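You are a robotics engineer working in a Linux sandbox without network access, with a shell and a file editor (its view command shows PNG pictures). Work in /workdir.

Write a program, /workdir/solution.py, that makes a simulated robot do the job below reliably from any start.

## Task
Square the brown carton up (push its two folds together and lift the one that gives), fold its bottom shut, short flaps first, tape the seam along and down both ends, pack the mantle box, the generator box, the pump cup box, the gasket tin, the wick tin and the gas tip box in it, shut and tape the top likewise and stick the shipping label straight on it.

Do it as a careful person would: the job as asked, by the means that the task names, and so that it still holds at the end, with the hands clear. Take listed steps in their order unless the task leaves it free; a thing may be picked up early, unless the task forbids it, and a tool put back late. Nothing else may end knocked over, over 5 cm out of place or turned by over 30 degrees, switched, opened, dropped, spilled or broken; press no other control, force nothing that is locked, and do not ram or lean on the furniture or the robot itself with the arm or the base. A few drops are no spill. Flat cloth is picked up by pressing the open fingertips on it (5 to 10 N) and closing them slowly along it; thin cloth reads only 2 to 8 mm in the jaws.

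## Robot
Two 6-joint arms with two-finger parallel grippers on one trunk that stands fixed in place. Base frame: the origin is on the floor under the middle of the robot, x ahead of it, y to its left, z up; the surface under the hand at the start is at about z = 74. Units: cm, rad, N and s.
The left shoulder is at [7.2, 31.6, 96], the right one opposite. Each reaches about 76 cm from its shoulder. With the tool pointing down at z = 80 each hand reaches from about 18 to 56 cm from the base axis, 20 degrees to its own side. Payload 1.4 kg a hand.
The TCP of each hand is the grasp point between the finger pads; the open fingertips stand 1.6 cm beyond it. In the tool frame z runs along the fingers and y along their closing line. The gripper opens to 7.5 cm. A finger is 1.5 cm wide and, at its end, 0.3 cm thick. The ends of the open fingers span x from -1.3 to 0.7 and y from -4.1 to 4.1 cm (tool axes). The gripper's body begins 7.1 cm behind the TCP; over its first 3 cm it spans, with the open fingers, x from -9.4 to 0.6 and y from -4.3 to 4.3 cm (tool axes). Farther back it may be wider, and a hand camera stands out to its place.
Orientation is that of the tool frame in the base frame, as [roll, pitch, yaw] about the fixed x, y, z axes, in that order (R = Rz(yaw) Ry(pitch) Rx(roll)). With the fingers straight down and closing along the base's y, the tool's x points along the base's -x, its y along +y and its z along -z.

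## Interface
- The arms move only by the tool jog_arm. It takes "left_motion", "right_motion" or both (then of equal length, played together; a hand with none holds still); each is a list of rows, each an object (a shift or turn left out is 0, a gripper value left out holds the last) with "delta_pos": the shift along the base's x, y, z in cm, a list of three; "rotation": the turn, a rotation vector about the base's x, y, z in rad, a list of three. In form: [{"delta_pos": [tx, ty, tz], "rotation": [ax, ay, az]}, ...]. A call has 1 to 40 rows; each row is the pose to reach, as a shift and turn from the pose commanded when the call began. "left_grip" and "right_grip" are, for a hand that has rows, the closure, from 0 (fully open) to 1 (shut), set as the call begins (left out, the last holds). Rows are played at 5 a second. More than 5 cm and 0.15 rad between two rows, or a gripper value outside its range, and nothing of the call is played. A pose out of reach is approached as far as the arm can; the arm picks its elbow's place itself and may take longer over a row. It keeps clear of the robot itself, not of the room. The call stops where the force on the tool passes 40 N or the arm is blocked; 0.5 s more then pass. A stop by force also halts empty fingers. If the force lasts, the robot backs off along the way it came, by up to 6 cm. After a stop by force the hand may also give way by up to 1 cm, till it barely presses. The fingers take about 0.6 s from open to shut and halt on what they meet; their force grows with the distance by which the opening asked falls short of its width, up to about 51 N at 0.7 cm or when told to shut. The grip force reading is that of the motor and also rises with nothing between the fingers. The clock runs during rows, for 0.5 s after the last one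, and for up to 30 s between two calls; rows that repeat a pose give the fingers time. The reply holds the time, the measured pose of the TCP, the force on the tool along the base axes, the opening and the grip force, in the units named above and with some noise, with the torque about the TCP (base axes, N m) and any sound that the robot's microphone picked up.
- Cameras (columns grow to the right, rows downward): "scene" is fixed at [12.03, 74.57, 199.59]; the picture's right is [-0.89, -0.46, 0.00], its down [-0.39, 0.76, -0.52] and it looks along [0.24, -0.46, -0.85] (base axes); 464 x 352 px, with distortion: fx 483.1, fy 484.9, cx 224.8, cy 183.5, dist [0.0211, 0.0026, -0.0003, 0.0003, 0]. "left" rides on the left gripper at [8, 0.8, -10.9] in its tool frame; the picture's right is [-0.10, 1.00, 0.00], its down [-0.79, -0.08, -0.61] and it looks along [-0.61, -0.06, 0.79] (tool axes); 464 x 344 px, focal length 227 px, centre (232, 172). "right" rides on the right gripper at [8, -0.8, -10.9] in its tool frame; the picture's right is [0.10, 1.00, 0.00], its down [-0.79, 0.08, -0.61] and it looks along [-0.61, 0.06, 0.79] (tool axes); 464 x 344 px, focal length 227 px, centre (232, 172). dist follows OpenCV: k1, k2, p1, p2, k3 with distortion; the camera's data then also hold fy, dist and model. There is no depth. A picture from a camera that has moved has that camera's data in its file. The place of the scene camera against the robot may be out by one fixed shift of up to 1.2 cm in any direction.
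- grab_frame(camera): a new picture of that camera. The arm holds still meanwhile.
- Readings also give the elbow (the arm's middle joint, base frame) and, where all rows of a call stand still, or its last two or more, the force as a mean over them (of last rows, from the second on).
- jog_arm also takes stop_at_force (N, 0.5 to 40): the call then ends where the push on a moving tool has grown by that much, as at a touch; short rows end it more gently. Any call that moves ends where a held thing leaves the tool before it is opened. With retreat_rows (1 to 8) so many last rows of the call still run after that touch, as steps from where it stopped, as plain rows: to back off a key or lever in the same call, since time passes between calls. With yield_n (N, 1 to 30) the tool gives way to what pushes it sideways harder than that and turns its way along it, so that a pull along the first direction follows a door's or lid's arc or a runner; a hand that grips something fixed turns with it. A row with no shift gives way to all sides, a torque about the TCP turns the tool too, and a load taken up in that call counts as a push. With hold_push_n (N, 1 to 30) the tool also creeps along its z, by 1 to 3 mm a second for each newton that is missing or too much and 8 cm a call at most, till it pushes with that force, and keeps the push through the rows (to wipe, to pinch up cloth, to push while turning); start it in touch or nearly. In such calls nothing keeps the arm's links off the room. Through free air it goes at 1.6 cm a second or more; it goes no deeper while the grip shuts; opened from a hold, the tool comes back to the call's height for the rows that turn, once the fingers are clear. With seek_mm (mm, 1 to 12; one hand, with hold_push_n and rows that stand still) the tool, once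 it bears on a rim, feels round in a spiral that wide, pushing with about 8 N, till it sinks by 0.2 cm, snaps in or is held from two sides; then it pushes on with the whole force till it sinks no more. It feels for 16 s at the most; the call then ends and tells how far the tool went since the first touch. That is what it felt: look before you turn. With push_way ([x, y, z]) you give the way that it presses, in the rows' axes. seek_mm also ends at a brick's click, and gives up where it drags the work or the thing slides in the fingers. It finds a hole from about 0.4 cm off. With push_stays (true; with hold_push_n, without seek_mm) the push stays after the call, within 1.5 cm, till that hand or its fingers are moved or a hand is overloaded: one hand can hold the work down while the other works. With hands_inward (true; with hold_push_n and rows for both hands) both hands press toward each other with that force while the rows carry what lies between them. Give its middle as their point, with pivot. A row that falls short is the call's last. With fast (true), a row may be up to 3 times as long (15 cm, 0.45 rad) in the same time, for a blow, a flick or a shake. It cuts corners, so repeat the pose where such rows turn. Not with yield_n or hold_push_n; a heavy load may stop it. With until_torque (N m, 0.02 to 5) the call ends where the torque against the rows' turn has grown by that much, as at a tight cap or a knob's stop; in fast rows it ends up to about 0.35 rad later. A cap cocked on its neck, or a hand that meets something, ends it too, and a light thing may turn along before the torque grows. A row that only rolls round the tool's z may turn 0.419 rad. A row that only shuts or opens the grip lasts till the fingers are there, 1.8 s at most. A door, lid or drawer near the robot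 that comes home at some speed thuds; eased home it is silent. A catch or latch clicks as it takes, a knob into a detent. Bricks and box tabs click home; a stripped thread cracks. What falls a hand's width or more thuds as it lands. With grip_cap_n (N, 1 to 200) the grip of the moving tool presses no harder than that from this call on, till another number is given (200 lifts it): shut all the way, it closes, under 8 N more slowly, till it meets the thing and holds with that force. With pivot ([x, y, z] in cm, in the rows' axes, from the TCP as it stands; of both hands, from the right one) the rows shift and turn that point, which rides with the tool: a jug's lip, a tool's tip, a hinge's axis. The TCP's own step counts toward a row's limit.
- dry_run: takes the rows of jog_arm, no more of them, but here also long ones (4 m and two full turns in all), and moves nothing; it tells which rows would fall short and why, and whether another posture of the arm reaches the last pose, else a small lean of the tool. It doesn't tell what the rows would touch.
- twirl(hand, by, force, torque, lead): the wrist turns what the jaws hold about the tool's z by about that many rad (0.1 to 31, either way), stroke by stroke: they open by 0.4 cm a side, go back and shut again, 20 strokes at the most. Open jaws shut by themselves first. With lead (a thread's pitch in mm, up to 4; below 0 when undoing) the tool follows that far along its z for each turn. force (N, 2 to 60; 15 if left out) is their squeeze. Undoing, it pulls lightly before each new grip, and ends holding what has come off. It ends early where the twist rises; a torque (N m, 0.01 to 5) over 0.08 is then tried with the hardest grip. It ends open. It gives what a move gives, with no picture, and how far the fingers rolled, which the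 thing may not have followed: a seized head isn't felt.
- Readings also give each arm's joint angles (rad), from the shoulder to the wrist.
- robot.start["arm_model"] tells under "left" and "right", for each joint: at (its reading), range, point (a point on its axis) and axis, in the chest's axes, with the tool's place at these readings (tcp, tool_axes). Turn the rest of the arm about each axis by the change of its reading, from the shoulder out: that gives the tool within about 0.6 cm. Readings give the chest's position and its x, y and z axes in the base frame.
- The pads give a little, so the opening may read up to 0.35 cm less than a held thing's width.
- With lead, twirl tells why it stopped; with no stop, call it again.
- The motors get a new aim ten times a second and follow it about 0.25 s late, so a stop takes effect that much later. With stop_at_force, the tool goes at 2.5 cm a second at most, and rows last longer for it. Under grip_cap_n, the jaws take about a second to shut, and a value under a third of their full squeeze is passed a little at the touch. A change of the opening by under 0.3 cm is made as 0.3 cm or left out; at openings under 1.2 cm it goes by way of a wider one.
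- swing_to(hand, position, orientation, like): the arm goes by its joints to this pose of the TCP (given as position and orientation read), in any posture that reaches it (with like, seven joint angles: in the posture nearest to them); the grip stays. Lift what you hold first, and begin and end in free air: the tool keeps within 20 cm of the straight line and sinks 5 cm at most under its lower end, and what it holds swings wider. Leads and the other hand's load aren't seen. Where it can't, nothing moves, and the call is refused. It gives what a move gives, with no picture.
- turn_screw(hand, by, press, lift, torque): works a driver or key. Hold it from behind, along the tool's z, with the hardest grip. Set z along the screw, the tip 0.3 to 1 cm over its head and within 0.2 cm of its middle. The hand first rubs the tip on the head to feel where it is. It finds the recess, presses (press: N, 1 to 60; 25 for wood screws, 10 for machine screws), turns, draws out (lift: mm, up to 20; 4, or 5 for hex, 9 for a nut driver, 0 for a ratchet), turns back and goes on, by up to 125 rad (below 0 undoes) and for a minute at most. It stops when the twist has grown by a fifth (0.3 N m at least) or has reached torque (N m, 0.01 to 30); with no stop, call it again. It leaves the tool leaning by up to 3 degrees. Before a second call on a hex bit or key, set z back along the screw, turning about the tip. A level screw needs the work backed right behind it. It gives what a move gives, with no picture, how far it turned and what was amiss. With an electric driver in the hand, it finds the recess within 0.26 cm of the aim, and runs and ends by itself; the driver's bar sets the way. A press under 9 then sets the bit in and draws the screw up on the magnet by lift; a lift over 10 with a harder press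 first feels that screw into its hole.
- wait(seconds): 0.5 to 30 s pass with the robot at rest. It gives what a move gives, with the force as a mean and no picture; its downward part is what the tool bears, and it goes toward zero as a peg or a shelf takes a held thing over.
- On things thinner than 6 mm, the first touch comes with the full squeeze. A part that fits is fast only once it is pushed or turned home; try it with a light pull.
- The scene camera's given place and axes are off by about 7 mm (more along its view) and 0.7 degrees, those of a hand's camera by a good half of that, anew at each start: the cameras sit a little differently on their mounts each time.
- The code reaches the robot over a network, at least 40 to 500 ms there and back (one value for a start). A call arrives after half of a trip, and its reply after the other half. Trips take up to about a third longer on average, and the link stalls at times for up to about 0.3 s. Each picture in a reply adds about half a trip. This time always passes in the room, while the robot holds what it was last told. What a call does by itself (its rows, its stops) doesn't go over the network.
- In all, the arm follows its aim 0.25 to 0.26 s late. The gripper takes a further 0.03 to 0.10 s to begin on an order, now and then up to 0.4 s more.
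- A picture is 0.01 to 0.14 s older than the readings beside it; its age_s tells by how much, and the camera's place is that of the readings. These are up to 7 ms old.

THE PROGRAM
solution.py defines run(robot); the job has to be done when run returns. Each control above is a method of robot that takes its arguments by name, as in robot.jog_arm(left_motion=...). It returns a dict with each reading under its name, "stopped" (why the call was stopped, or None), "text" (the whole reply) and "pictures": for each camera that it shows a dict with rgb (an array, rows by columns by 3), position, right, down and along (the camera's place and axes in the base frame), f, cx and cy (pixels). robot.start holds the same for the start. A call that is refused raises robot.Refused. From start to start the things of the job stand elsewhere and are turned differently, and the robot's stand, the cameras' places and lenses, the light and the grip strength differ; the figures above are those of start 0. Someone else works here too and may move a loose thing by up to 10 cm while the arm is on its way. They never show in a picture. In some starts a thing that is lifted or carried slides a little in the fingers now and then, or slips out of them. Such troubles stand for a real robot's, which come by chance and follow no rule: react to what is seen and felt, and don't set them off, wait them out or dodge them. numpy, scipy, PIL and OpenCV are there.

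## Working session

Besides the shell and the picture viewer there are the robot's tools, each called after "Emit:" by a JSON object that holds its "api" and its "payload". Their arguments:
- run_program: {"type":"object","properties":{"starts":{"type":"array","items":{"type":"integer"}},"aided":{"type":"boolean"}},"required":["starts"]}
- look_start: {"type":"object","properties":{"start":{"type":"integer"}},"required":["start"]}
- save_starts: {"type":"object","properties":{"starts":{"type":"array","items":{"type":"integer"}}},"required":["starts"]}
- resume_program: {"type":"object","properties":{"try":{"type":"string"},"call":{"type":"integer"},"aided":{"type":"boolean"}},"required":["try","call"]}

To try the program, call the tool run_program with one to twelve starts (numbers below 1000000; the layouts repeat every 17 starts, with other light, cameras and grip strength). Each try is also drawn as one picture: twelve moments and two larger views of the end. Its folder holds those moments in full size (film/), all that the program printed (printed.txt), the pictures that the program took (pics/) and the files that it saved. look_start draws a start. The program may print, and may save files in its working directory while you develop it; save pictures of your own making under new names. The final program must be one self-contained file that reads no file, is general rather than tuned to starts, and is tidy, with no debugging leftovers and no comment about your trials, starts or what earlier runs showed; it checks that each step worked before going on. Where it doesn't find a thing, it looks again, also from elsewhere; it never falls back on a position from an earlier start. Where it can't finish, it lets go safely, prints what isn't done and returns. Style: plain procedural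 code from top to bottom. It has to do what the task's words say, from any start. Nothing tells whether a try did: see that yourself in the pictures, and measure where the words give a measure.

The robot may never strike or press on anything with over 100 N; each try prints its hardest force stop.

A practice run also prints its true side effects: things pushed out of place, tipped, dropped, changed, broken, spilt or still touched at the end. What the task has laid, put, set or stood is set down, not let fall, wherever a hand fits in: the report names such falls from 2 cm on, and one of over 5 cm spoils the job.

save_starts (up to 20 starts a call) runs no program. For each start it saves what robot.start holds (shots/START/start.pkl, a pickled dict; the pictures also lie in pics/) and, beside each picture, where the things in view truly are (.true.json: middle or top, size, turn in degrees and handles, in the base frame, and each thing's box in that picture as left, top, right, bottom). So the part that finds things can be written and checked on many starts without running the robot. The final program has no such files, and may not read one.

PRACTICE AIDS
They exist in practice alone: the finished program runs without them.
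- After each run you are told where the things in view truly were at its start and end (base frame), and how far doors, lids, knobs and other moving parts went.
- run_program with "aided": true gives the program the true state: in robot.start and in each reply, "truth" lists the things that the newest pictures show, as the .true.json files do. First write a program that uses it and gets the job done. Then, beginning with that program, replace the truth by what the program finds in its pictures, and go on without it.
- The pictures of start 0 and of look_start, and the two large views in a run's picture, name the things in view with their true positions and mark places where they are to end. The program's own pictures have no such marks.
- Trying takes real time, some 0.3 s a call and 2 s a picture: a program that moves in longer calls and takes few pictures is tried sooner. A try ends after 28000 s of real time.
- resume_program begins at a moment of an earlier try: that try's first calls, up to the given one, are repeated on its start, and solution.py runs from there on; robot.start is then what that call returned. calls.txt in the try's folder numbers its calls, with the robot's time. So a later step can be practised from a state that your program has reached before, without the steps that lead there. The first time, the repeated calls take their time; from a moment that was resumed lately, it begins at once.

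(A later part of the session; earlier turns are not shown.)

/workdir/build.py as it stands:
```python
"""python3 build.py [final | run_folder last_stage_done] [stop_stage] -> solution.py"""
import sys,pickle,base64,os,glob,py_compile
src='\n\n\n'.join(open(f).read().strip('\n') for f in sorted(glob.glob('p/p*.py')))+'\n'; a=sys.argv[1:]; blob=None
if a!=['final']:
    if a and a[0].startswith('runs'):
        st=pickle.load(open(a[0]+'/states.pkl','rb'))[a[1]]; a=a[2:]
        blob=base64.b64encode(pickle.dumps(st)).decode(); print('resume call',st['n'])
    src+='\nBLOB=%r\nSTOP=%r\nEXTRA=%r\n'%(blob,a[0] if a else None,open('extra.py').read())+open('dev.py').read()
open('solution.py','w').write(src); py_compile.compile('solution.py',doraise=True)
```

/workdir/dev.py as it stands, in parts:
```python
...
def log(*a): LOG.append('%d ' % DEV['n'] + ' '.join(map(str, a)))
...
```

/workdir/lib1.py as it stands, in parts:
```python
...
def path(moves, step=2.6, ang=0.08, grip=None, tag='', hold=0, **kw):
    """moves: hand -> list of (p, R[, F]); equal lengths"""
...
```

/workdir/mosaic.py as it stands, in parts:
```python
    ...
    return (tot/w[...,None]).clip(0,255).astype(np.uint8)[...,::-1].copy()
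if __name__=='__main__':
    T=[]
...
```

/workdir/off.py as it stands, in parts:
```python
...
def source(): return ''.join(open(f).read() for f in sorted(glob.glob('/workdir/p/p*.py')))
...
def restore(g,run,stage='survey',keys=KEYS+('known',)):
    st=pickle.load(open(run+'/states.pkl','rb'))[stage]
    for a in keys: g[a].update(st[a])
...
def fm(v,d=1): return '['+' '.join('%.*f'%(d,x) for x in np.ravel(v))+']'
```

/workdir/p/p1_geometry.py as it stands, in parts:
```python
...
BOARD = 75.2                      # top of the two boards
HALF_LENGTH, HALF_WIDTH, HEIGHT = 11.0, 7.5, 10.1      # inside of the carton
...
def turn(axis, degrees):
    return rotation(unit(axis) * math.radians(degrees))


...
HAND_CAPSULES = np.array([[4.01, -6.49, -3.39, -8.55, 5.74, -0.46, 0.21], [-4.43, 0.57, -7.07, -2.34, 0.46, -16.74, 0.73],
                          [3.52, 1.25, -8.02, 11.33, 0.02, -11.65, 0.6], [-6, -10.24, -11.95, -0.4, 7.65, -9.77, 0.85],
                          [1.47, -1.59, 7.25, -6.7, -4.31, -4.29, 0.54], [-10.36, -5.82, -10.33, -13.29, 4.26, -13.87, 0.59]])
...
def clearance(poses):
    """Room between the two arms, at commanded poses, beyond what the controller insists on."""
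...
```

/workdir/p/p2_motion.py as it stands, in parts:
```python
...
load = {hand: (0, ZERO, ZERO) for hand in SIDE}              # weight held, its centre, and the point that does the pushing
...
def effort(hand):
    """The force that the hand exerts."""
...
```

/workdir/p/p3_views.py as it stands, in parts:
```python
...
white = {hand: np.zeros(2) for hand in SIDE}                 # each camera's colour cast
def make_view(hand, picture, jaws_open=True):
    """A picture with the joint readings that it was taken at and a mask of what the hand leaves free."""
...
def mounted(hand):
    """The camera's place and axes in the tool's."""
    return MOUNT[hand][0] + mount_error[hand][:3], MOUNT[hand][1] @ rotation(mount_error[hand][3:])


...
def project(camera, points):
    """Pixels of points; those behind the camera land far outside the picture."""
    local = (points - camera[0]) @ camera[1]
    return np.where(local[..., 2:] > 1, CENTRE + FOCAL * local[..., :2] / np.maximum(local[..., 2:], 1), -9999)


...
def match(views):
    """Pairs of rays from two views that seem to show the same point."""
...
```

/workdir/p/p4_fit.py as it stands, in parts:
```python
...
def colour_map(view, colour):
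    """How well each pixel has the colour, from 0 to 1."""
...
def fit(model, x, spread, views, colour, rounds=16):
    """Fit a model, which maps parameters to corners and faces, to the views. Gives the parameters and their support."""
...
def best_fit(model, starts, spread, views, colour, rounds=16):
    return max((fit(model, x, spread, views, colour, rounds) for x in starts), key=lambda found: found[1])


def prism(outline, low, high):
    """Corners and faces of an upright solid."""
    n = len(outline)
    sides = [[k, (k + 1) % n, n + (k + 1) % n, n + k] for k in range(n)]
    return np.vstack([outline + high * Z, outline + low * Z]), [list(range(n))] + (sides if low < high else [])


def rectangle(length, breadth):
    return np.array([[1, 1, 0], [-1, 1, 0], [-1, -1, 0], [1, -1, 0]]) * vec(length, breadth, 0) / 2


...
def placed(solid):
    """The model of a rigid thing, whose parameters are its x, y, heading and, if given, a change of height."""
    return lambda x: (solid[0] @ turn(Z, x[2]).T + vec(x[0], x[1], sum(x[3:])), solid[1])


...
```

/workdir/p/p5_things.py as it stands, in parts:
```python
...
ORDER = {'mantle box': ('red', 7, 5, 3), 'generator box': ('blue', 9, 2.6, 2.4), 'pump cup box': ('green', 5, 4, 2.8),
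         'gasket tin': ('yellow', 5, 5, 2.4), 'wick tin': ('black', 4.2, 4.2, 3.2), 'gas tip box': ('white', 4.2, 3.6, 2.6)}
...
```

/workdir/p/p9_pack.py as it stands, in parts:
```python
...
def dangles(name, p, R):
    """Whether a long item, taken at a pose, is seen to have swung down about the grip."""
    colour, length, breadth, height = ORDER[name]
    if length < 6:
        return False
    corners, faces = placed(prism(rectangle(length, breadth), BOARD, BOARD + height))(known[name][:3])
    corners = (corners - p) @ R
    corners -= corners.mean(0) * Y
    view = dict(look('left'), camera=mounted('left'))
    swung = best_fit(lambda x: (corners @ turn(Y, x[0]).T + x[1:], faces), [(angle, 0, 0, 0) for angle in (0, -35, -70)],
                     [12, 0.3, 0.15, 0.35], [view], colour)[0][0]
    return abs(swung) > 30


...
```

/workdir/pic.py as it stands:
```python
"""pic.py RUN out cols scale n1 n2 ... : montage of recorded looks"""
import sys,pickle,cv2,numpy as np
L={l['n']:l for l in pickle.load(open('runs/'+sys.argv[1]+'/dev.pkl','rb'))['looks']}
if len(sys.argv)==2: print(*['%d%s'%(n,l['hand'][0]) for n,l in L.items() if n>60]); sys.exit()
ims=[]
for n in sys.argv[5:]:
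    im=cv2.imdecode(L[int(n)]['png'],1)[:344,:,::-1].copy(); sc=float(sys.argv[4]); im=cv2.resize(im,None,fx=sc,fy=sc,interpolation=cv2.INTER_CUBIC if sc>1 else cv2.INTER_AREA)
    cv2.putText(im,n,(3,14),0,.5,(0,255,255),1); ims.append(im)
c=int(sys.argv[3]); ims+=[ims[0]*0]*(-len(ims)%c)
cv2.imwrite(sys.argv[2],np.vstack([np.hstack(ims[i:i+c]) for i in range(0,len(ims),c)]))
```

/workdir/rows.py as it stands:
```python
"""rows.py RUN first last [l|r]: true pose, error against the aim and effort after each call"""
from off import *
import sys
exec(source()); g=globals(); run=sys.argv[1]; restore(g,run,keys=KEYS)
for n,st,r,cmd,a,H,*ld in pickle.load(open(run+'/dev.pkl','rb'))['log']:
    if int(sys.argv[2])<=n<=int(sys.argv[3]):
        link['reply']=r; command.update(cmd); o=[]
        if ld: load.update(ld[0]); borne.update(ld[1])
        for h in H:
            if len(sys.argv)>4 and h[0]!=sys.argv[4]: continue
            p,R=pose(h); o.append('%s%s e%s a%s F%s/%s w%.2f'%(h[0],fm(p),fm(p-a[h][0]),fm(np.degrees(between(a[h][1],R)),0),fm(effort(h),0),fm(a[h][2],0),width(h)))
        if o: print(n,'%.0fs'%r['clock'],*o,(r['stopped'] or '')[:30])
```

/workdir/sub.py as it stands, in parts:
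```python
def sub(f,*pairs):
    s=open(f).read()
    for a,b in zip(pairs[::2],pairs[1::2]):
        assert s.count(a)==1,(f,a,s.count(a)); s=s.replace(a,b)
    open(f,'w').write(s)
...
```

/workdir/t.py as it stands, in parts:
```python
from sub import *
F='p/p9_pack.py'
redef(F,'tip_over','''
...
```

Emit:
{"api": "run_program", "payload": {"starts": [107], "aided": true}}

```text
start 107: the program ran to its end; ended at 754 s after 296 calls; force stops 0; side effects: none; picture: runs/155_start107/film.png
truly, at the start (base frame, cm): brown carton middle [34.4, -1.7, 74.2], turned -103.0 degrees; mantle box middle [33.5, 19.3, 76.7], turned 123.0 degrees; brown carton inside top [30.0, -0.7, 81.8], turned -103.0 degrees; generator box middle [50.8, 32.1, 76.4], turned 123.0 degrees; pump cup box middle [27.4, 27.9, 76.6], turned 127.0 degrees; gasket tin middle [42.4, 24.9, 76.4], turned 123.0 degrees; wick tin middle [36.0, 33.9, 76.8], turned 127.0 degrees; gas tip box middle [44.4, 41.1, 76.5], turned 128.0 degrees; shipping label middle [39.8, -57.9, 82.7], turned -91.0 degrees; brown carton front bottom flap middle [25.7, 0.2, 74.2], turned to 0.0 degrees (shut 90.0, open 0.0); brown carton left bottom flap middle [26.9, 3.6, 74.8], turned to 0.0 degrees (shut 90.0, open 0.0); brown carton left wall middle [35.2, 1.7, 74.8], turned to 2.0 degrees (shut 90.0, open 0.0); brown carton back bottom flap middle [22.4, -14.4, 75.1], turned to 0.0 degrees (shut 90.0, open 0.0); brown carton back wall middle [31.1, -16.4, 75.1], turned to 178.0 degrees (shut 90.0, open 0.0); order board middle [39.6, 29.7, 74.6], turned 125.0 degrees; brown carton left top flap middle [43.4, -0.2, 74.8], turned to 0.0 degrees (shut 90.0, open 0.0)
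truly, at the end (base frame, cm): brown carton middle [42.0, 11.8, 79.2], turned 2.0 degrees; mantle box middle [40.7, 6.2, 76.1], turned -178.0 degrees; brown carton inside top [42.3, 4.1, 74.8], turned 2.0 degrees; generator box middle [39.5, 1.3, 75.9], turned 3.0 degrees; pump cup box middle [41.7, 1.5, 78.3], turned -178.0 degrees; gasket tin middle [46.9, 7.2, 75.9], turned 117.0 degrees; wick tin middle [41.6, 7.4, 79.1], turned 136.0 degrees; gas tip box middle [46.3, 1.4, 76.0], turned -178.0 degrees; shipping label middle [39.8, -57.9, 82.7], turned -91.0 degrees; brown carton back top flap middle [42.4, -3.5, 88.1], turned to 0.5 degrees (shut 90.0, open 0.0); brown carton front top flap middle [42.0, 11.9, 88.1], turned to -0.8 degrees (shut 90.0, open 0.0); brown carton left top flap middle [31.0, 3.7, 87.7], turned to -0.4 degrees (shut 90.0, open 0.0); brown carton back wall middle [42.4, -3.6, 79.2], turned to 89.6 degrees (shut 90.0, open 0.0); brown carton left wall middle [31.0, 3.7, 79.2], turned to 90.4 degrees (shut 90.0, open 0.0); brown carton right top flap middle [53.4, 4.5, 87.7], turned to 0.2 degrees (shut 90.0, open 0.0); order board middle [39.6, 29.7, 74.6], turned 125.0 degrees
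truly, parts that move: brown carton front bottom flap turns from 90 (shut) to 0 (open) degrees: 0 at the start, -1 to 90.3 on the way, 90.2 at the end; brown carton left bottom flap turns from 90 (shut) to 0 (open) degrees: 0 at the start, 0 to 167.6 on the way, 89.9 at the end; brown carton left wall turns from 90 (shut) to 0 (open) degrees: 2 at the start, 2 to 135 on the way, 90.4 at the end; brown carton back bottom flap turns from 90 (shut) to 0 (open) degrees: 0 at the start, -11.8 to 90.3 on the way, 90 at the end; brown carton back wall turns from 90 (shut) to 0 (open) degrees: 178 at the start, 45 to 178 on the way, 89.6 at the end; brown carton left top flap turns from 90 (shut) to 0 (open) degrees: 0 at the start, -1.6 to 0.9 on the way, -0.4 at the end; brown carton back top flap turns from 90 (shut) to 0 (open) degrees: 0 at the start, -1.6 to 6.2 on the way, 0.5 at the end; brown carton front top flap turns from 90 (shut) to 0 (open) degrees: 0 at the start, -1.2 to 4.7 on the way, -0.8 at the end
DONE 296 754.1
```

```bash
cd /workdir && sed -n '/-- pack/,$p' runs/155_start107/log.txt | head -24; grep -l 'inhand \[-[3-9][0-9]' runs/1[3-5]*/log.txt; sed -n '/-- pack/,$p' runs/143_start22/log.txt | head -12;  python3 rows.py runs/155_start107 216 226 l | cut -c1-200
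```

```text
216 -- pack
218 item mant [33.4 19.1 122.8 0.1] 0.61 [33.5 19.3 76.7 123.0]
222 w4.88 p30
224 inhand [1.9 -0.4 -0.0 0.0] 0.51 t17
230 carton [41.9 2.9] [0 0 0 1 -2 0] 0.24 true [42.1 2.7] [1 -0 1 1 -1 1] z79.2
232 item gene [50.7 32.0 122.7 -0.2] 0.67 [50.8 32.1 76.4 123.0]
236 w2.51 p-0
238 inhand [-2.4 0.2 -0.1 -0.2] 0.61 t18
244 carton [41.9 3.0] [0 0 -0 0 -1 -0] 0.25 true [42.1 2.7] [1 -0 1 -0 -1 1] z79.2
246 item pump [27.5 27.6 127.3 -0.2] 0.66 [27.4 27.9 76.6 127.0]
250 w3.89 p-0
257 carton [41.9 2.8] [-0 0 -0 -0 -2 -0] 0.25 true [42.0 2.6] [0 -0 1 -0 -1 0] z79.2
259 item gask [42.4 24.9 6.3 -0.1] 0.45 [42.4 24.9 76.4 123.0]
263 w4.88 p23
270 carton [42.1 3.8] [2 0 -1 -0 -2 -0] 0.25 true [42.2 3.6] [2 -0 1 -0 -1 0] z79.2
272 item wick [36.1 33.8 -2.9 -0.3] 0.33 [36.0 33.9 76.8 127.0]
276 w4.09 p-0
283 carton [42.0 4.4] [2 0 -1 -0 -2 -1] 0.24 true [42.2 4.1] [2 -0 1 -0 -1 0] z79.2
285 item gas  [44.3 40.7 127.3 -0.2] 0.63 [44.4 41.1 76.5 128.0]
289 w3.54 p23
296 carton [42.1 4.3] [2 0 -1 -0 -2 -1] 0.25 true [42.2 4.1] [2 -0 0 -0 -1 0] z79.2
296 items  man[-1.4 2.1 76.1]4 gen[-2.8 -2.7 75.9]4 pum[-0.6 -2.6 78.3]4 gas[4.8 2.9 75.9]0 wic[-0.5 3.3 79.1]4 gas[4.0 -2.9 76.0]0
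296 DONE
runs/137_start3/log.txt
runs/143_start39/log.txt
217 512s l[32.2 20.5 87.8] e[-0.4 -0.1 -0.1] a[0 1 -0] F[1 -0 -1]/[0 0 0] w7.46 
219 516s l[33.4 18.9 81.3] e[-0.2 0.1 0.0] a[0 1 0] F[2 -1 -4]/[0 0 0] w7.46 
220 518s l[33.7 17.8 77.2] e[-0.5 -0.0 -0.2] a[0 1 -0] F[1 -1 -1]/[0 0 0] w7.46 
221 522s l[33.7 17.8 77.1] e[-0.5 -0.1 -0.3] a[0 1 -0] F[-0 0 0]/[0 0 0] w4.88 
222 524s l[32.4 20.4 89.1] e[-0.0 -0.2 0.1] a[-0 -0 0] F[-1 1 3]/[0 0 0] w4.88 
223 529s l[41.9 3.0 100.3] e[-0.2 -0.2 -0.2] a[-0 0 -0] F[-0 0 1]/[0 0 0] w4.88 
225 537s l[42.8 4.6 78.2] e[-0.3 0.2 0.1] a[0 0 0] F[-0 -0 -1]/[0 0 0] w4.88 
226 539s l[42.8 4.6 78.2] e[-0.3 0.2 0.1] a[0 0 0] F[-0 -0 -1]/[0 0 0] w5.90 sed: can't read runs/143_start22/log.txt: No such file or directory
```

```bash
cd /workdir && cat off.py; ls runs/155_start107/pics/*_left.png | tail -14 | xargs -n1 basename | tr '\n' ' '; python3 pic.py 155_start107 t1.png 2 1 218 224; python3 pic.py 143_start39 t2.png 2 1 224 236; python3 - <<'EOF'
import cv2,numpy as np
a=np.hstack([cv2.imread('/workdir/runs/154_start107/pics/%d_left.png'%n) for n in (251,257)])
cv2.imwrite('/workdir/t0.png',np.vstack([a,cv2.imread('/workdir/t1.png'),cv2.imread('/workdir/t2.png')]))
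EOF
```

```text
"""offline access to a run"""
import glob,pickle,cv2,numpy as np,json,os
np.set_printoptions(precision=2,suppress=True,linewidth=170)
def source(): return ''.join(open(f).read() for f in sorted(glob.glob('/workdir/p/p*.py')))
def folder(s): return glob.glob('/workdir/runs/11[234]_start%d'%s)[0]
KEYS=('joint_error','base_error','mount_error','white')
def restore(g,run,stage='survey',keys=KEYS+('known',)):
    st=pickle.load(open(run+'/states.pkl','rb'))[stage]
    for a in keys: g[a].update(st[a])
def looks(g,run,stage=None):
    L=[l for l in pickle.load(open(run+'/dev.pkl','rb'))['looks'] if stage in (None,l['stage'])]
    V=[dict(g['make_view'](l['hand'],dict(l['cam'],rgb=cv2.imdecode(l['png'],1)),l['w']>7),n=l['n'],truth=l['truth'],stage=l['stage']) for l in L if l['hand']!='scene']
    return V,{k:o for l in L for k,o in l['truth'].items()}
def surveyed(g,s,again=False):
    """views of survey s under the present calibration code (cached)"""
    f='/workdir/v/cal_%d.pkl'%s
    if again or not os.path.exists(f):
        for h in g['SIDE']:
            g['joint_error'][h]=np.zeros(6); g['mount_error'][h]=np.zeros(6); g['base_error'][h]=np.zeros(3); g['white'][h]=np.zeros(2); g['command'][h]=(np.zeros(3),np.eye(3))
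        V,T=looks(g,folder(s)); keep=g['pose']; g['pose']=lambda h:(); g['calibrate'](V); g['pose']=keep; g['balance'](V)
        pickle.dump({k:g[k] for k in KEYS},open(f,'wb'))
    for k,v in pickle.load(open(f,'rb')).items(): g[k].update(v)
    return looks(g,folder(s))
def fm(v,d=1): return '['+' '.join('%.*f'%(d,x) for x in np.ravel(v))+']'
255_left.png 262_left.png 267_left.png 271_left.png 277_left.png 283_left.png 286_left.png 297_left.png 300_left.png 311_left.png 314_left.png 325_left.png 328_left.png 339_left.png 
```

View /workdir/t0.png

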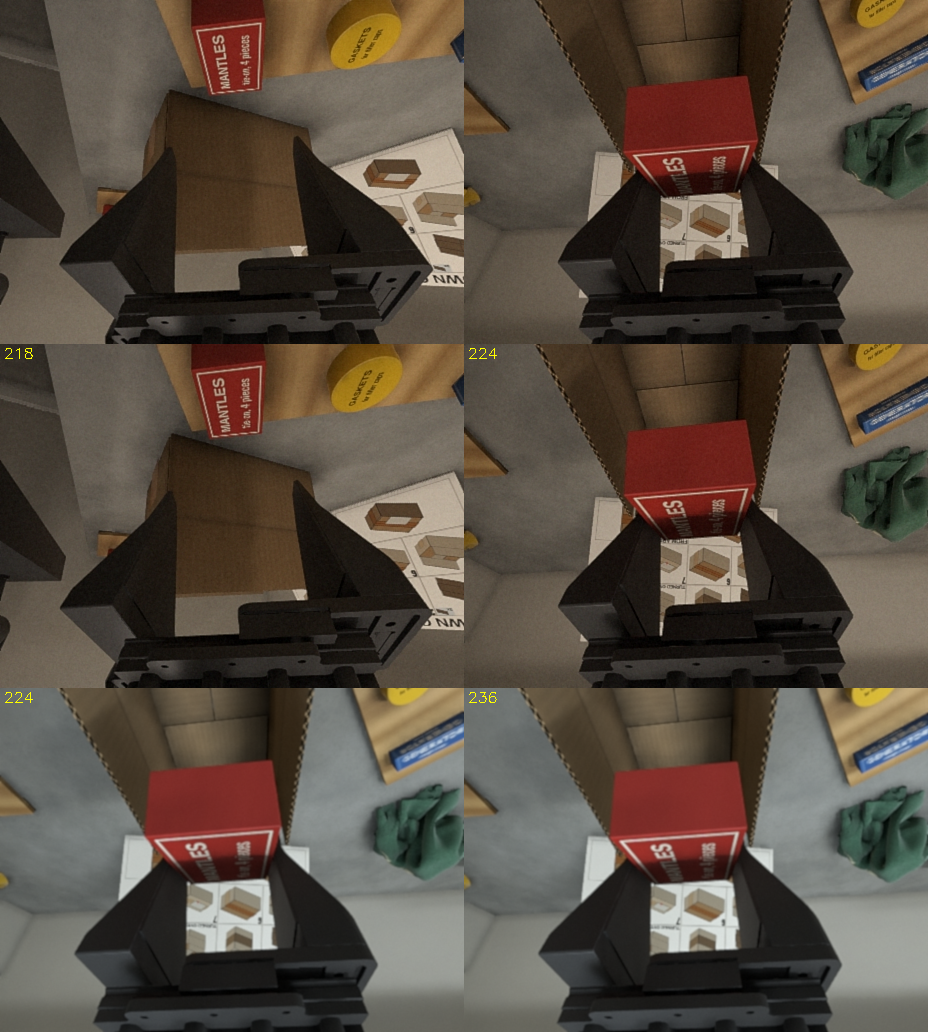

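```bash
cd /workdir && grep -H 'inhand' runs/1[3-5]*/log.txt | awk '{gsub(/\[/,"",$3); if ($3<-8 || $3>8) print}' | cut -c1-120; cat > an42.py <<'EOF'
from off import *
import sys,re
exec(source()); g=globals()
def cases(run):
    st=pickle.load(open(run+'/states.pkl','rb')); restore(g,run,list(st)[-1]); D=pickle.load(open(run+'/dev.pkl','rb')); L={l['n']:l for l in D['looks']}
    lines=open(run+'/log.txt').read().split('\n'); calls={c[0]:c for c in D['log']}
    for i,l in enumerate(lines):
        m=re.match(r'(\d+) item (\w+) *\[(.*?)\]',l)
        if m: name=[n for n in ORDER if n.startswith(m[2])][0]; place=np.array(m[3].split(),float)
        m=re.match(r'(\d+) w\d',l)
        if m: p,R=calls[int(m[1])-1][4]['left'][:2]
        m=re.match(r'(\d+) inhand',l)
        if m:
            k=L[int(m[1])]; view=dict(make_view('left',dict(k['cam'],rgb=cv2.imdecode(k['png'],1)),False),camera=mounted('left'))
            yield name,place,p,R,view,l
if __name__=='__main__':
  out=[]
  for run in sorted(glob.glob('runs/13[5-9]_*')+glob.glob('runs/14*')+glob.glob('runs/15[2-5]*')):
    if not os.path.exists(run+'/log.txt') or 'inhand' not in open(run+'/log.txt').read(): continue
    try:
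        for name,place,p,R,view,l in cases(run): out.append((run,name,place,p,R,view,l,white['left'].copy()))
    except Exception as e: print(run,repr(e))
  pickle.dump(out,open('v/inhand.pkl','wb')); print(len(out))
EOF
python3 an42.py
```

```text
runs/137_start3/log.txt:235 inhand -40.7 0.4 -0.0 0.8] 0.57 t60
runs/137_start3/log.txt:247 inhand -1.5 -0.5 -0.0 -0.6] 0.59 t19
runs/140_start11/log.txt:240 inhand -0.2 -0.3 -0.0 -0.2] 0.60 t11
runs/140_start12/log.txt:226 inhand -19.0 -0.1 0.2 -0.4] 0.49 t14
runs/140_start12/log.txt:240 inhand -1.4 -0.3 0.0 0.1] 0.56 t14
runs/140_start13/log.txt:305 inhand -0.3 -0.2 -0.0 -0.1] 0.57 t2
runs/140_start15/log.txt:240 inhand -0.3 -0.1 0.1 -0.1] 0.59 t4
runs/140_start16/log.txt:311 inhand -0.8 0.0 0.1 -0.6] 0.57 t16
runs/141_start16/log.txt:463 inhand lifted z89 up-0.02 [-0.6 -0.4 -0.4] [-1 -1] w2.18 F54
runs/141_start16/log.txt:469 inhand held z89 up-0.02 [-0.5 -0.4 -0.3] [-1 -1] w2.18 F54
runs/143_start30/log.txt:238 inhand -0.5 -0.3 -0.1 0.1] 0.59 t2
runs/143_start33/log.txt:224 inhand -0.6 -0.1 -0.2 0.1] 0.50 t14
runs/143_start33/log.txt:238 inhand -1.8 0.1 -0.2 -0.2] 0.55 t15
runs/143_start37/log.txt:224 inhand -0.1 -0.1 -0.0 -0.1] 0.56 t17
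runs/143_start37/log.txt:238 inhand -1.3 -0.2 -0.1 -0.4] 0.60 t19
runs/143_start38/log.txt:222 inhand -0.1 -0.3 -0.0 -0.4] 0.57 t18
runs/143_start38/log.txt:236 inhand -1.1 -0.2 -0.0 -0.4] 0.62 t20
runs/143_start39/log.txt:224 inhand -46.4 -0.2 0.1 -0.3] 0.53 t16
runs/143_start39/log.txt:236 inhand -0.5 -0.4 0.1 -0.3] 0.52 t16
runs/143_start39/log.txt:250 inhand -3.7 0.1 -0.1 -0.5] 0.57 t18
runs/143_start40/log.txt:224 inhand -1.3 -0.0 0.0 0.2] 0.59 t14
runs/143_start40/log.txt:238 inhand -1.5 -0.1 -0.1 -0.2] 0.61 t15
runs/143_start41/log.txt:270 inhand -0.7 -0.0 -0.0 -0.1] 0.64 t19
runs/143_start42/log.txt:299 inhand -2.9 -0.2 -0.1 -0.4] 0.55 t18
runs/149_start43/log.txt:223 inhand -0.1 -0.3 -0.1 0.2] 0.55 t9
runs/149_start43/log.txt:237 inhand -2.9 -0.3 -0.1 -0.1] 0.60 t18
runs/149_start45/log.txt:224 inhand -0.1 -0.6 -0.0 -0.3] 0.56 t10
runs/149_start46/log.txt:225 inhand -1.0 0.3 0.1 -0.0] 0.57 t16
runs/149_start48/log.txt:239 inhand -0.3 -0.5 0.1 -0.1] 0.57 t14
runs/149_start49/log.txt:239 inhand -0.2 -0.4 0.1 -0.3] 0.58 t3
runs/149_start51/log.txt:224 inhand -0.0 -0.3 -0.0 -0.2] 0.53 t6
runs/149_start51/log.txt:238 inhand -0.1 0.4 -0.0 0.4] 0.58 t5
runs/149_start52/log.txt:229 inhand -0.8 0.3 -0.1 0.2] 0.62 t25
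runs/155_start107/log.txt:238 inhand -2.4 0.2 -0.1 -0.2] 0.61 t18
runs/138_start11 UnboundLocalError("cannot access local variable 'name' where it is not associated with a value")
runs/138_start12 UnboundLocalError("cannot access local variable 'name' where it is not associated with a value")
runs/138_start13 UnboundLocalError("cannot access local variable 'name' where it is not associated with a value")
runs/138_start14 UnboundLocalError("cannot access local variable 'name' where it is not associated with a value")
runs/138_start15 UnboundLocalError("cannot access local variable 'name' where it is not associated with a value")
runs/138_start16 UnboundLocalError("cannot access local variable 'name' where it is not associated with a value")
runs/141_start16 IndexError('list index out of range')
51
```

```bash
cd /workdir && cat > an43.py <<'EOF'
from off import *
exec(source()); ims=[]
for run,name,place,p,R,view,l,w in pickle.load(open('v/inhand.pkl','rb')):
    white['left']=w; colour,length,breadth,height=ORDER[name]
    corners,faces=placed(prism(rectangle(length,breadth),BOARD,BOARD+height))(place[:3]); corners=(corners-p)@R; corners-=corners.mean(0)*Y
    F=[fit(lambda x:(corners@turn(Y,x[0]).T+x[1:],faces),(a,0,0,0),[12,.3,.15,.35],[view],colour) for a in (0,-35,-70)]
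    pitch=-57*R[2,0]
    if F[0][1]-max(F[1][1],F[2][1])<0.1 and max(abs(F[1][0][0]),abs(F[2][0][0]))>20 or abs(F[0][0][0])>8:
        print(run[5:],name[:4],'p%.0f'%pitch,*['%.0f:%.2f'%(x[0],s) for x,s in F],l.split()[-1])
        if '137' in run or '140_start12' in run or '143_start39' in run:
            im=view['rgb'][...,::-1].copy()
            for (x,s),c in zip(F,((0,255,0),(255,255,0),(255,0,255))):
                px=project(view['camera'],corners@turn(Y,x[0]).T+x[1:])
                cv2.polylines(im,[px[f].round().astype(np.int32) for f in faces],True,c,1)
            ims.append(im[:260,100:364])
cv2.imwrite('t0.png',cv2.resize(np.hstack(ims[:5]),None,fx=1.1,fy=1.1))
EOF
python3 an43.py
```

```text
137_start3 gene p0 -38:0.53 -41:0.57 -43:0.55 t60
140_start11 mant p8 0:0.56 -22:0.53 -80:0.33 t5
140_start13 mant p19 3:0.53 -1:0.50 -87:0.25 t7
140_start14 mant p0 1:0.57 -14:0.47 -66:0.32 t13
140_start15 mant p0 0:0.57 0:0.53 -45:0.36 t14
143_start30 mant p19 1:0.53 1:0.50 -47:0.25 t9
143_start33 mant p-0 -1:0.50 -1:0.47 -54:0.35 t14
143_start37 mant p0 -0:0.56 -0:0.53 -48:0.37 t17
143_start39 mant p30 0:0.53 -46:0.53 -76:0.31 t16
143_start39 mant p30 -0:0.52 -47:0.52 -76:0.29 t16
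143_start41 mant p12 0:0.56 -25:0.49 -86:0.31 t4
143_start42 mant p-0 -3:0.56 -3:0.53 -56:0.33 t18
149_start45 mant p4 -0:0.55 -16:0.51 -75:0.32 t10
149_start48 mant p-0 0:0.53 -14:0.46 -46:0.32 t13
149_start49 gene p12 -0:0.58 -0:0.54 -59:0.17 t3
149_start51 mant p8 -0:0.53 -22:0.51 -81:0.34 t6
149_start51 gene p19 -0:0.58 -0:0.54 -30:0.21 t5
149_start52 mant p0 0:0.52 -15:0.44 -65:0.37 t18
153_start45 mant p4 0:0.55 -16:0.52 -73:0.32 t8
155_start107 mant p30 -1:0.52 -47:0.54 -53:0.29 t17
```

View /workdir/t0.png

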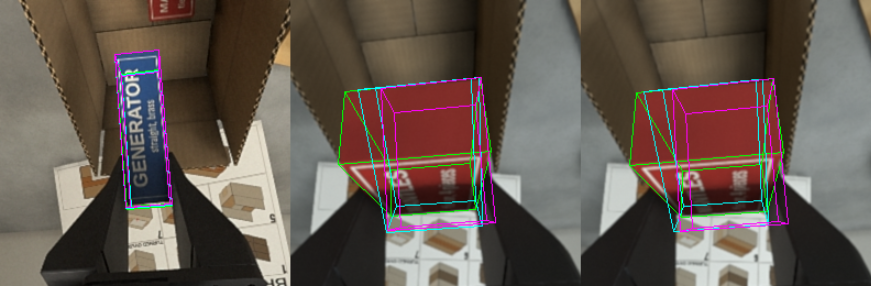

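```bash
cd /workdir && cat > an43.py <<'EOF'
from off import *
exec(source()); rows=[]
for run,name,place,p,R,view,l,w in pickle.load(open('v/inhand.pkl','rb')):
    white['left']=w; colour,length,breadth,height=ORDER[name]
    corners,faces=placed(prism(rectangle(length,breadth),BOARD,BOARD+height))(place[:3]); corners=(corners-p)@R; corners-=corners.mean(0)*Y
    def overlap(angle):
        outline=cv2.convexHull(project(view['camera'],corners@turn(Y,angle).T).astype(np.int32))
        return ((2*colour_map(view,colour)-0.7)*cv2.fillPoly(np.zeros_like(view['free']),[outline],1)).sum()
    A=range(10,-91,-5); S=np.array([overlap(a) for a in A])
    rows.append('%s %s p%.0f best %d (%.2f) %s'%(run[5:],name[:1],-57*R[2,0],A[S.argmax()],S[2]/S.max(),l.split()[-1]))
print(' | '.join(rows))
EOF
python3 an43.py
```

```text
137_start3 g p0 best -35 (0.79) t60 | 137_start3 g p0 best -20 (0.97) t19 | 140_start11 m p8 best -10 (0.98) t5 | 140_start11 g p4 best -5 (0.99) t11 | 140_start12 m p-0 best 10 (0.93) t14 | 140_start12 g p-0 best -5 (0.98) t14 | 140_start13 m p19 best -5 (0.99) t7 | 140_start13 g p12 best 0 (1.00) t2 | 140_start14 m p0 best -10 (0.97) t13 | 140_start14 g p-0 best -5 (0.98) t16 | 140_start15 m p0 best 0 (1.00) t14 | 140_start15 g p12 best 0 (1.00) t4 | 140_start16 m p-0 best -5 (1.00) t14 | 140_start16 g p0 best -5 (1.00) t16 | 143_start30 m p19 best -5 (1.00) t9 | 143_start30 g p12 best -5 (0.99) t2 | 143_start33 m p-0 best 0 (1.00) t14 | 143_start33 g p0 best 10 (0.99) t15 | 143_start37 m p0 best -5 (1.00) t17 | 143_start37 g p-0 best -5 (0.99) t19 | 143_start38 m p0 best -15 (0.95) t18 | 143_start38 g p0 best -5 (1.00) t20 | 143_start39 m p30 best 5 (0.97) t16 | 143_start39 m p30 best 10 (0.94) t16 | 143_start39 g p0 best 0 (1.00) t18 | 143_start40 m p-0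 best 0 (1.00) t14 | 143_start40 g p-0 best 0 (1.00) t15 | 143_start41 m p12 best -5 (1.00) t4 | 143_start41 g p0 best 0 (1.00) t19 | 143_start42 m p-0 best -10 (0.95) t18 | 143_start42 g p-0 best 0 (1.00) t17 | 149_start43 m p4 best -10 (0.99) t9 | 149_start43 g p-0 best -5 (0.98) t18 | 149_start45 m p4 best -20 (0.93) t10 | 149_start45 g p4 best -5 (0.98) t12 | 149_start46 m p-0 best 10 (0.94) t16 | 149_start46 g p0 best -10 (0.96) t14 | 149_start48 m p-0 best -10 (0.96) t13 | 149_start48 g p0 best -10 (0.95) t14 | 149_start49 m p-0 best -10 (0.97) t14 | 149_start49 g p12 best -15 (0.97) t3 | 149_start51 m p8 best -15 (0.99) t6 | 149_start51 g p19 best -5 (0.99) t5 | 149_start52 m p0 best 0 (1.00) t18 | 149_start52 g p-0 best 10 (0.97) t25 | 152_start45 m p4 best -15 (0.92) t9 | 152_start45 g p4 best -5 (0.99) t11 | 153_start45 m p4 best -15 (0.93) t8 | 153_start45 g p4 best -5 (1.00) t11 | 155_start107 m p30 best 10 (0.95) t17 | 155_start107 g p0 best 5 (0.96) t18
```

```bash
cd /workdir && cat > an43.py <<'EOF'
from off import *
exec(source()); rows=[]
for run,name,place,p,R,view,l,w in pickle.load(open('v/inhand.pkl','rb')):
    white['left']=w; colour,length,breadth,height=ORDER[name]
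    corners,faces=placed(prism(rectangle(length,breadth),BOARD,BOARD+height))(place[:3]); corners=(corners-p)@R; corners-=corners.mean(0)*Y
    model=lambda x:(corners@turn(Y,x[0]).T+x[1:],faces)
    def overlap(x):
        outline=cv2.convexHull(project(view['camera'],model(x)[0]).astype(np.int32))
        return ((colour_map(view,colour)-0.35)*cv2.fillPoly(np.zeros_like(view['free']),[outline],1)).sum()
    F=[fit(model,(a,0,0,0),[12,.3,.15,.35],[view],colour)[0] for a in (0,-35,-70)]; S=np.array([overlap(x) for x in F]); b=F[S.argmax()][0]
    if abs(b)>8 or 'p30' in 'p%.0f'%(-57*R[2,0]): rows.append('%s %s p%.0f best %d %s %s'%(run[5:],name[:1],-57*R[2,0],b,fm(S/S.max(),2),l.split()[-1]))
print('\n'.join(rows))
EOF
python3 an43.py
```

```text
137_start3 g p0 best -42 [0.99 0.99 1.00] t60
143_start39 m p30 best 0 [1.00 0.76 0.69] t16
143_start39 m p30 best 0 [1.00 0.75 0.68] t16
155_start107 m p30 best 0 [1.00 0.76 0.74] t17
```

```bash
cd /workdir && cat sub.py && python3 - <<'EOF'
from sub import *
sub('p/p9_pack.py','''    swung = best_fit(lambda x: (corners @ turn(Y, x[0]).T + x[1:], faces), [(angle, 0, 0, 0) for angle in (0, -35, -70)],
                     [12, 0.3, 0.15, 0.35], [view], colour)[0][0]
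    return abs(swung) > 30
''','''
    def swung(x):
        return corners @ turn(Y, x[0]).T + x[1:], faces

    def overlap(x):
        outline = cv2.convexHull(project(view['camera'], swung(x)[0]).astype(np.int32))
        return (cv2.fillPoly(np.zeros_like(view['free']), [outline], 1) * (colour_map(view, colour) - 0.35)).sum()

    fits = [fit(swung, (angle, 0, 0, 0), [12, 0.3, 0.15, 0.35], [view], colour)[0] for angle in (0, -35, -70)]
    return abs(max(fits, key=overlap)[0]) > 30
''')
EOF
grep -n "HEIGHT\|clearance\|effort\|HAND_CAPSULES" p/*.py extra.py fake*.py | cut -c1-120
```

```text
def sub(f,*pairs):
    s=open(f).read()
    for a,b in zip(pairs[::2],pairs[1::2]):
        assert s.count(a)==1,(f,a,s.count(a)); s=s.replace(a,b)
    open(f,'w').write(s)
def redef(f,name,text):
    """replace the top-level function name by text"""
    import re
    s=open(f).read(); m=re.search(r'^def %s\(.*?(?=^\S)'%name,s+'\n#',re.S|re.M); assert m,name
    open(f,'w').write(s[:m.start()]+text.strip('\n')+('\n\n\n' if text.strip() else '')+s[m.end():])
J='p/p6_job.py'
p/p1_geometry.py:18:HALF_LENGTH, HALF_WIDTH, HEIGHT = 11.0, 7.5, 10.1      # inside of the carton
p/p1_geometry.py:105:HAND_CAPSULES = np.array([[4.01, -6.49, -3.39, -8.55, 5.74, -0.46, 0.21], [-4.43, 0.57, -7.07, -2.3
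p/p1_geometry.py:200:def clearance(poses):
p/p1_geometry.py:206:        parts.append((np.vstack([p + HAND_CAPSULES[:, :3] * mirror @ R.T, joints[1:4]]),
p/p1_geometry.py:207:                      np.vstack([p + HAND_CAPSULES[:, 3:6] * mirror @ R.T, joints[2:5]]),
p/p1_geometry.py:208:                      np.r_[HAND_CAPSULES[:, 6], 5.72, 4.06, 2.71]))
p/p2_motion.py:47:def effort(hand):
extra.py:48:    log('gun', tag, 'est', fm(M @ (r - m)), '%.0f' % lam(R @ a[0]), 'true', g and fm(M @ (g[0] - m)) + ' %.0
fake.py:1:"""python3 fake.py [from_stage:]to_stage starts... : IK / clearance check of the job on recorded layouts, with
fake.py:25:                note(st,'arms',G.clearance(r.c),fm(r.c['left'][0],0)+fm(r.c['right'][0],0))
```

```bash
cd /workdir && python3 - <<'EOF'
from sub import *
import re
s1=open('p/p1_geometry.py').read(); s2=open('p/p2_motion.py').read()
caps=re.search(r'^HAND_CAPSULES.*?\]\]\)\n',s1,re.S|re.M)[0]
clear=re.search(r'^def clearance.*',s1,re.S|re.M)[0]
eff=re.search(r'^def effort.*?(?=^def )',s2,re.S|re.M)[0]
open('v/extra_base.py','a').write('\n'+caps+clear.strip()+'\n'+eff.strip()+'\n')
sub('p/p1_geometry.py',caps,'',clear,'','HALF_LENGTH, HALF_WIDTH, HEIGHT = 11.0, 7.5, 10.1      # inside of the carton','HALF_LENGTH, HALF_WIDTH = 11.0, 7.5      # inside of the carton')
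sub('p/p2_motion.py',eff,'')
EOF
cp v/extra_base.py extra.py; sed -n 15,19p fake.py | cut -c1-260; cat fk.sh; python3 build.py final; python3 lint.py; awk 'length>140{print FILENAME": "FNR}' p/*.py; python3 build.py
```

```text
        def __init__(r):
            r.w={h:7.5 for h in G.SIDE}; r.q={h:G.SURVEY[-1] for h in G.SIDE}; r.c={h:G.forward(h,r.q[h])[:2] for h in G.SIDE}; r.start=r.reply()
        def reply(r): return dict({h+'_joint angles':np.insert(r.q[h],2,0) for h in G.SIDE},**{h+'_gripper_width':r.w[h] for h in G.SIDE},stopped=None,text='',clock=0)
        def jog_arm(r,**a):
            H=[h for h in G.SIDE if h+'_motion' in a]; c0=dict(r.c); st=G.DEV['stage']
#!/bin/bash
st=$1; shift; L=(${@:-0 1 2 3 4 5 6 7 8 9 10 11 12 13 14 15 16}); n=$(( (${#L[@]}+1)/2 ))
export OMP_NUM_THREADS=1 OPENBLAS_NUM_THREADS=1; : > v/b.txt
python3 fake.py $st ${L[@]:0:$n} > v/a.txt 2>&1 & [ ${#L[@]} -gt 1 ] && python3 fake.py $st ${L[@]:$n} > v/b.txt 2>&1; wait; cat v/a.txt v/b.txt
unused ['run'] twice []
undefined ['np', 'math', 'cv2', 'itertools', 're']
2081 lines; longest 156 8
p/p6_job.py: 56
p/p6_job.py: 140
p/p7_fold.py: 167
p/p9_pack.py: 175
p/pa_label.py: 31
p/pa_label.py: 40
p/pa_label.py: 52
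p/pa_label.py: 61
```

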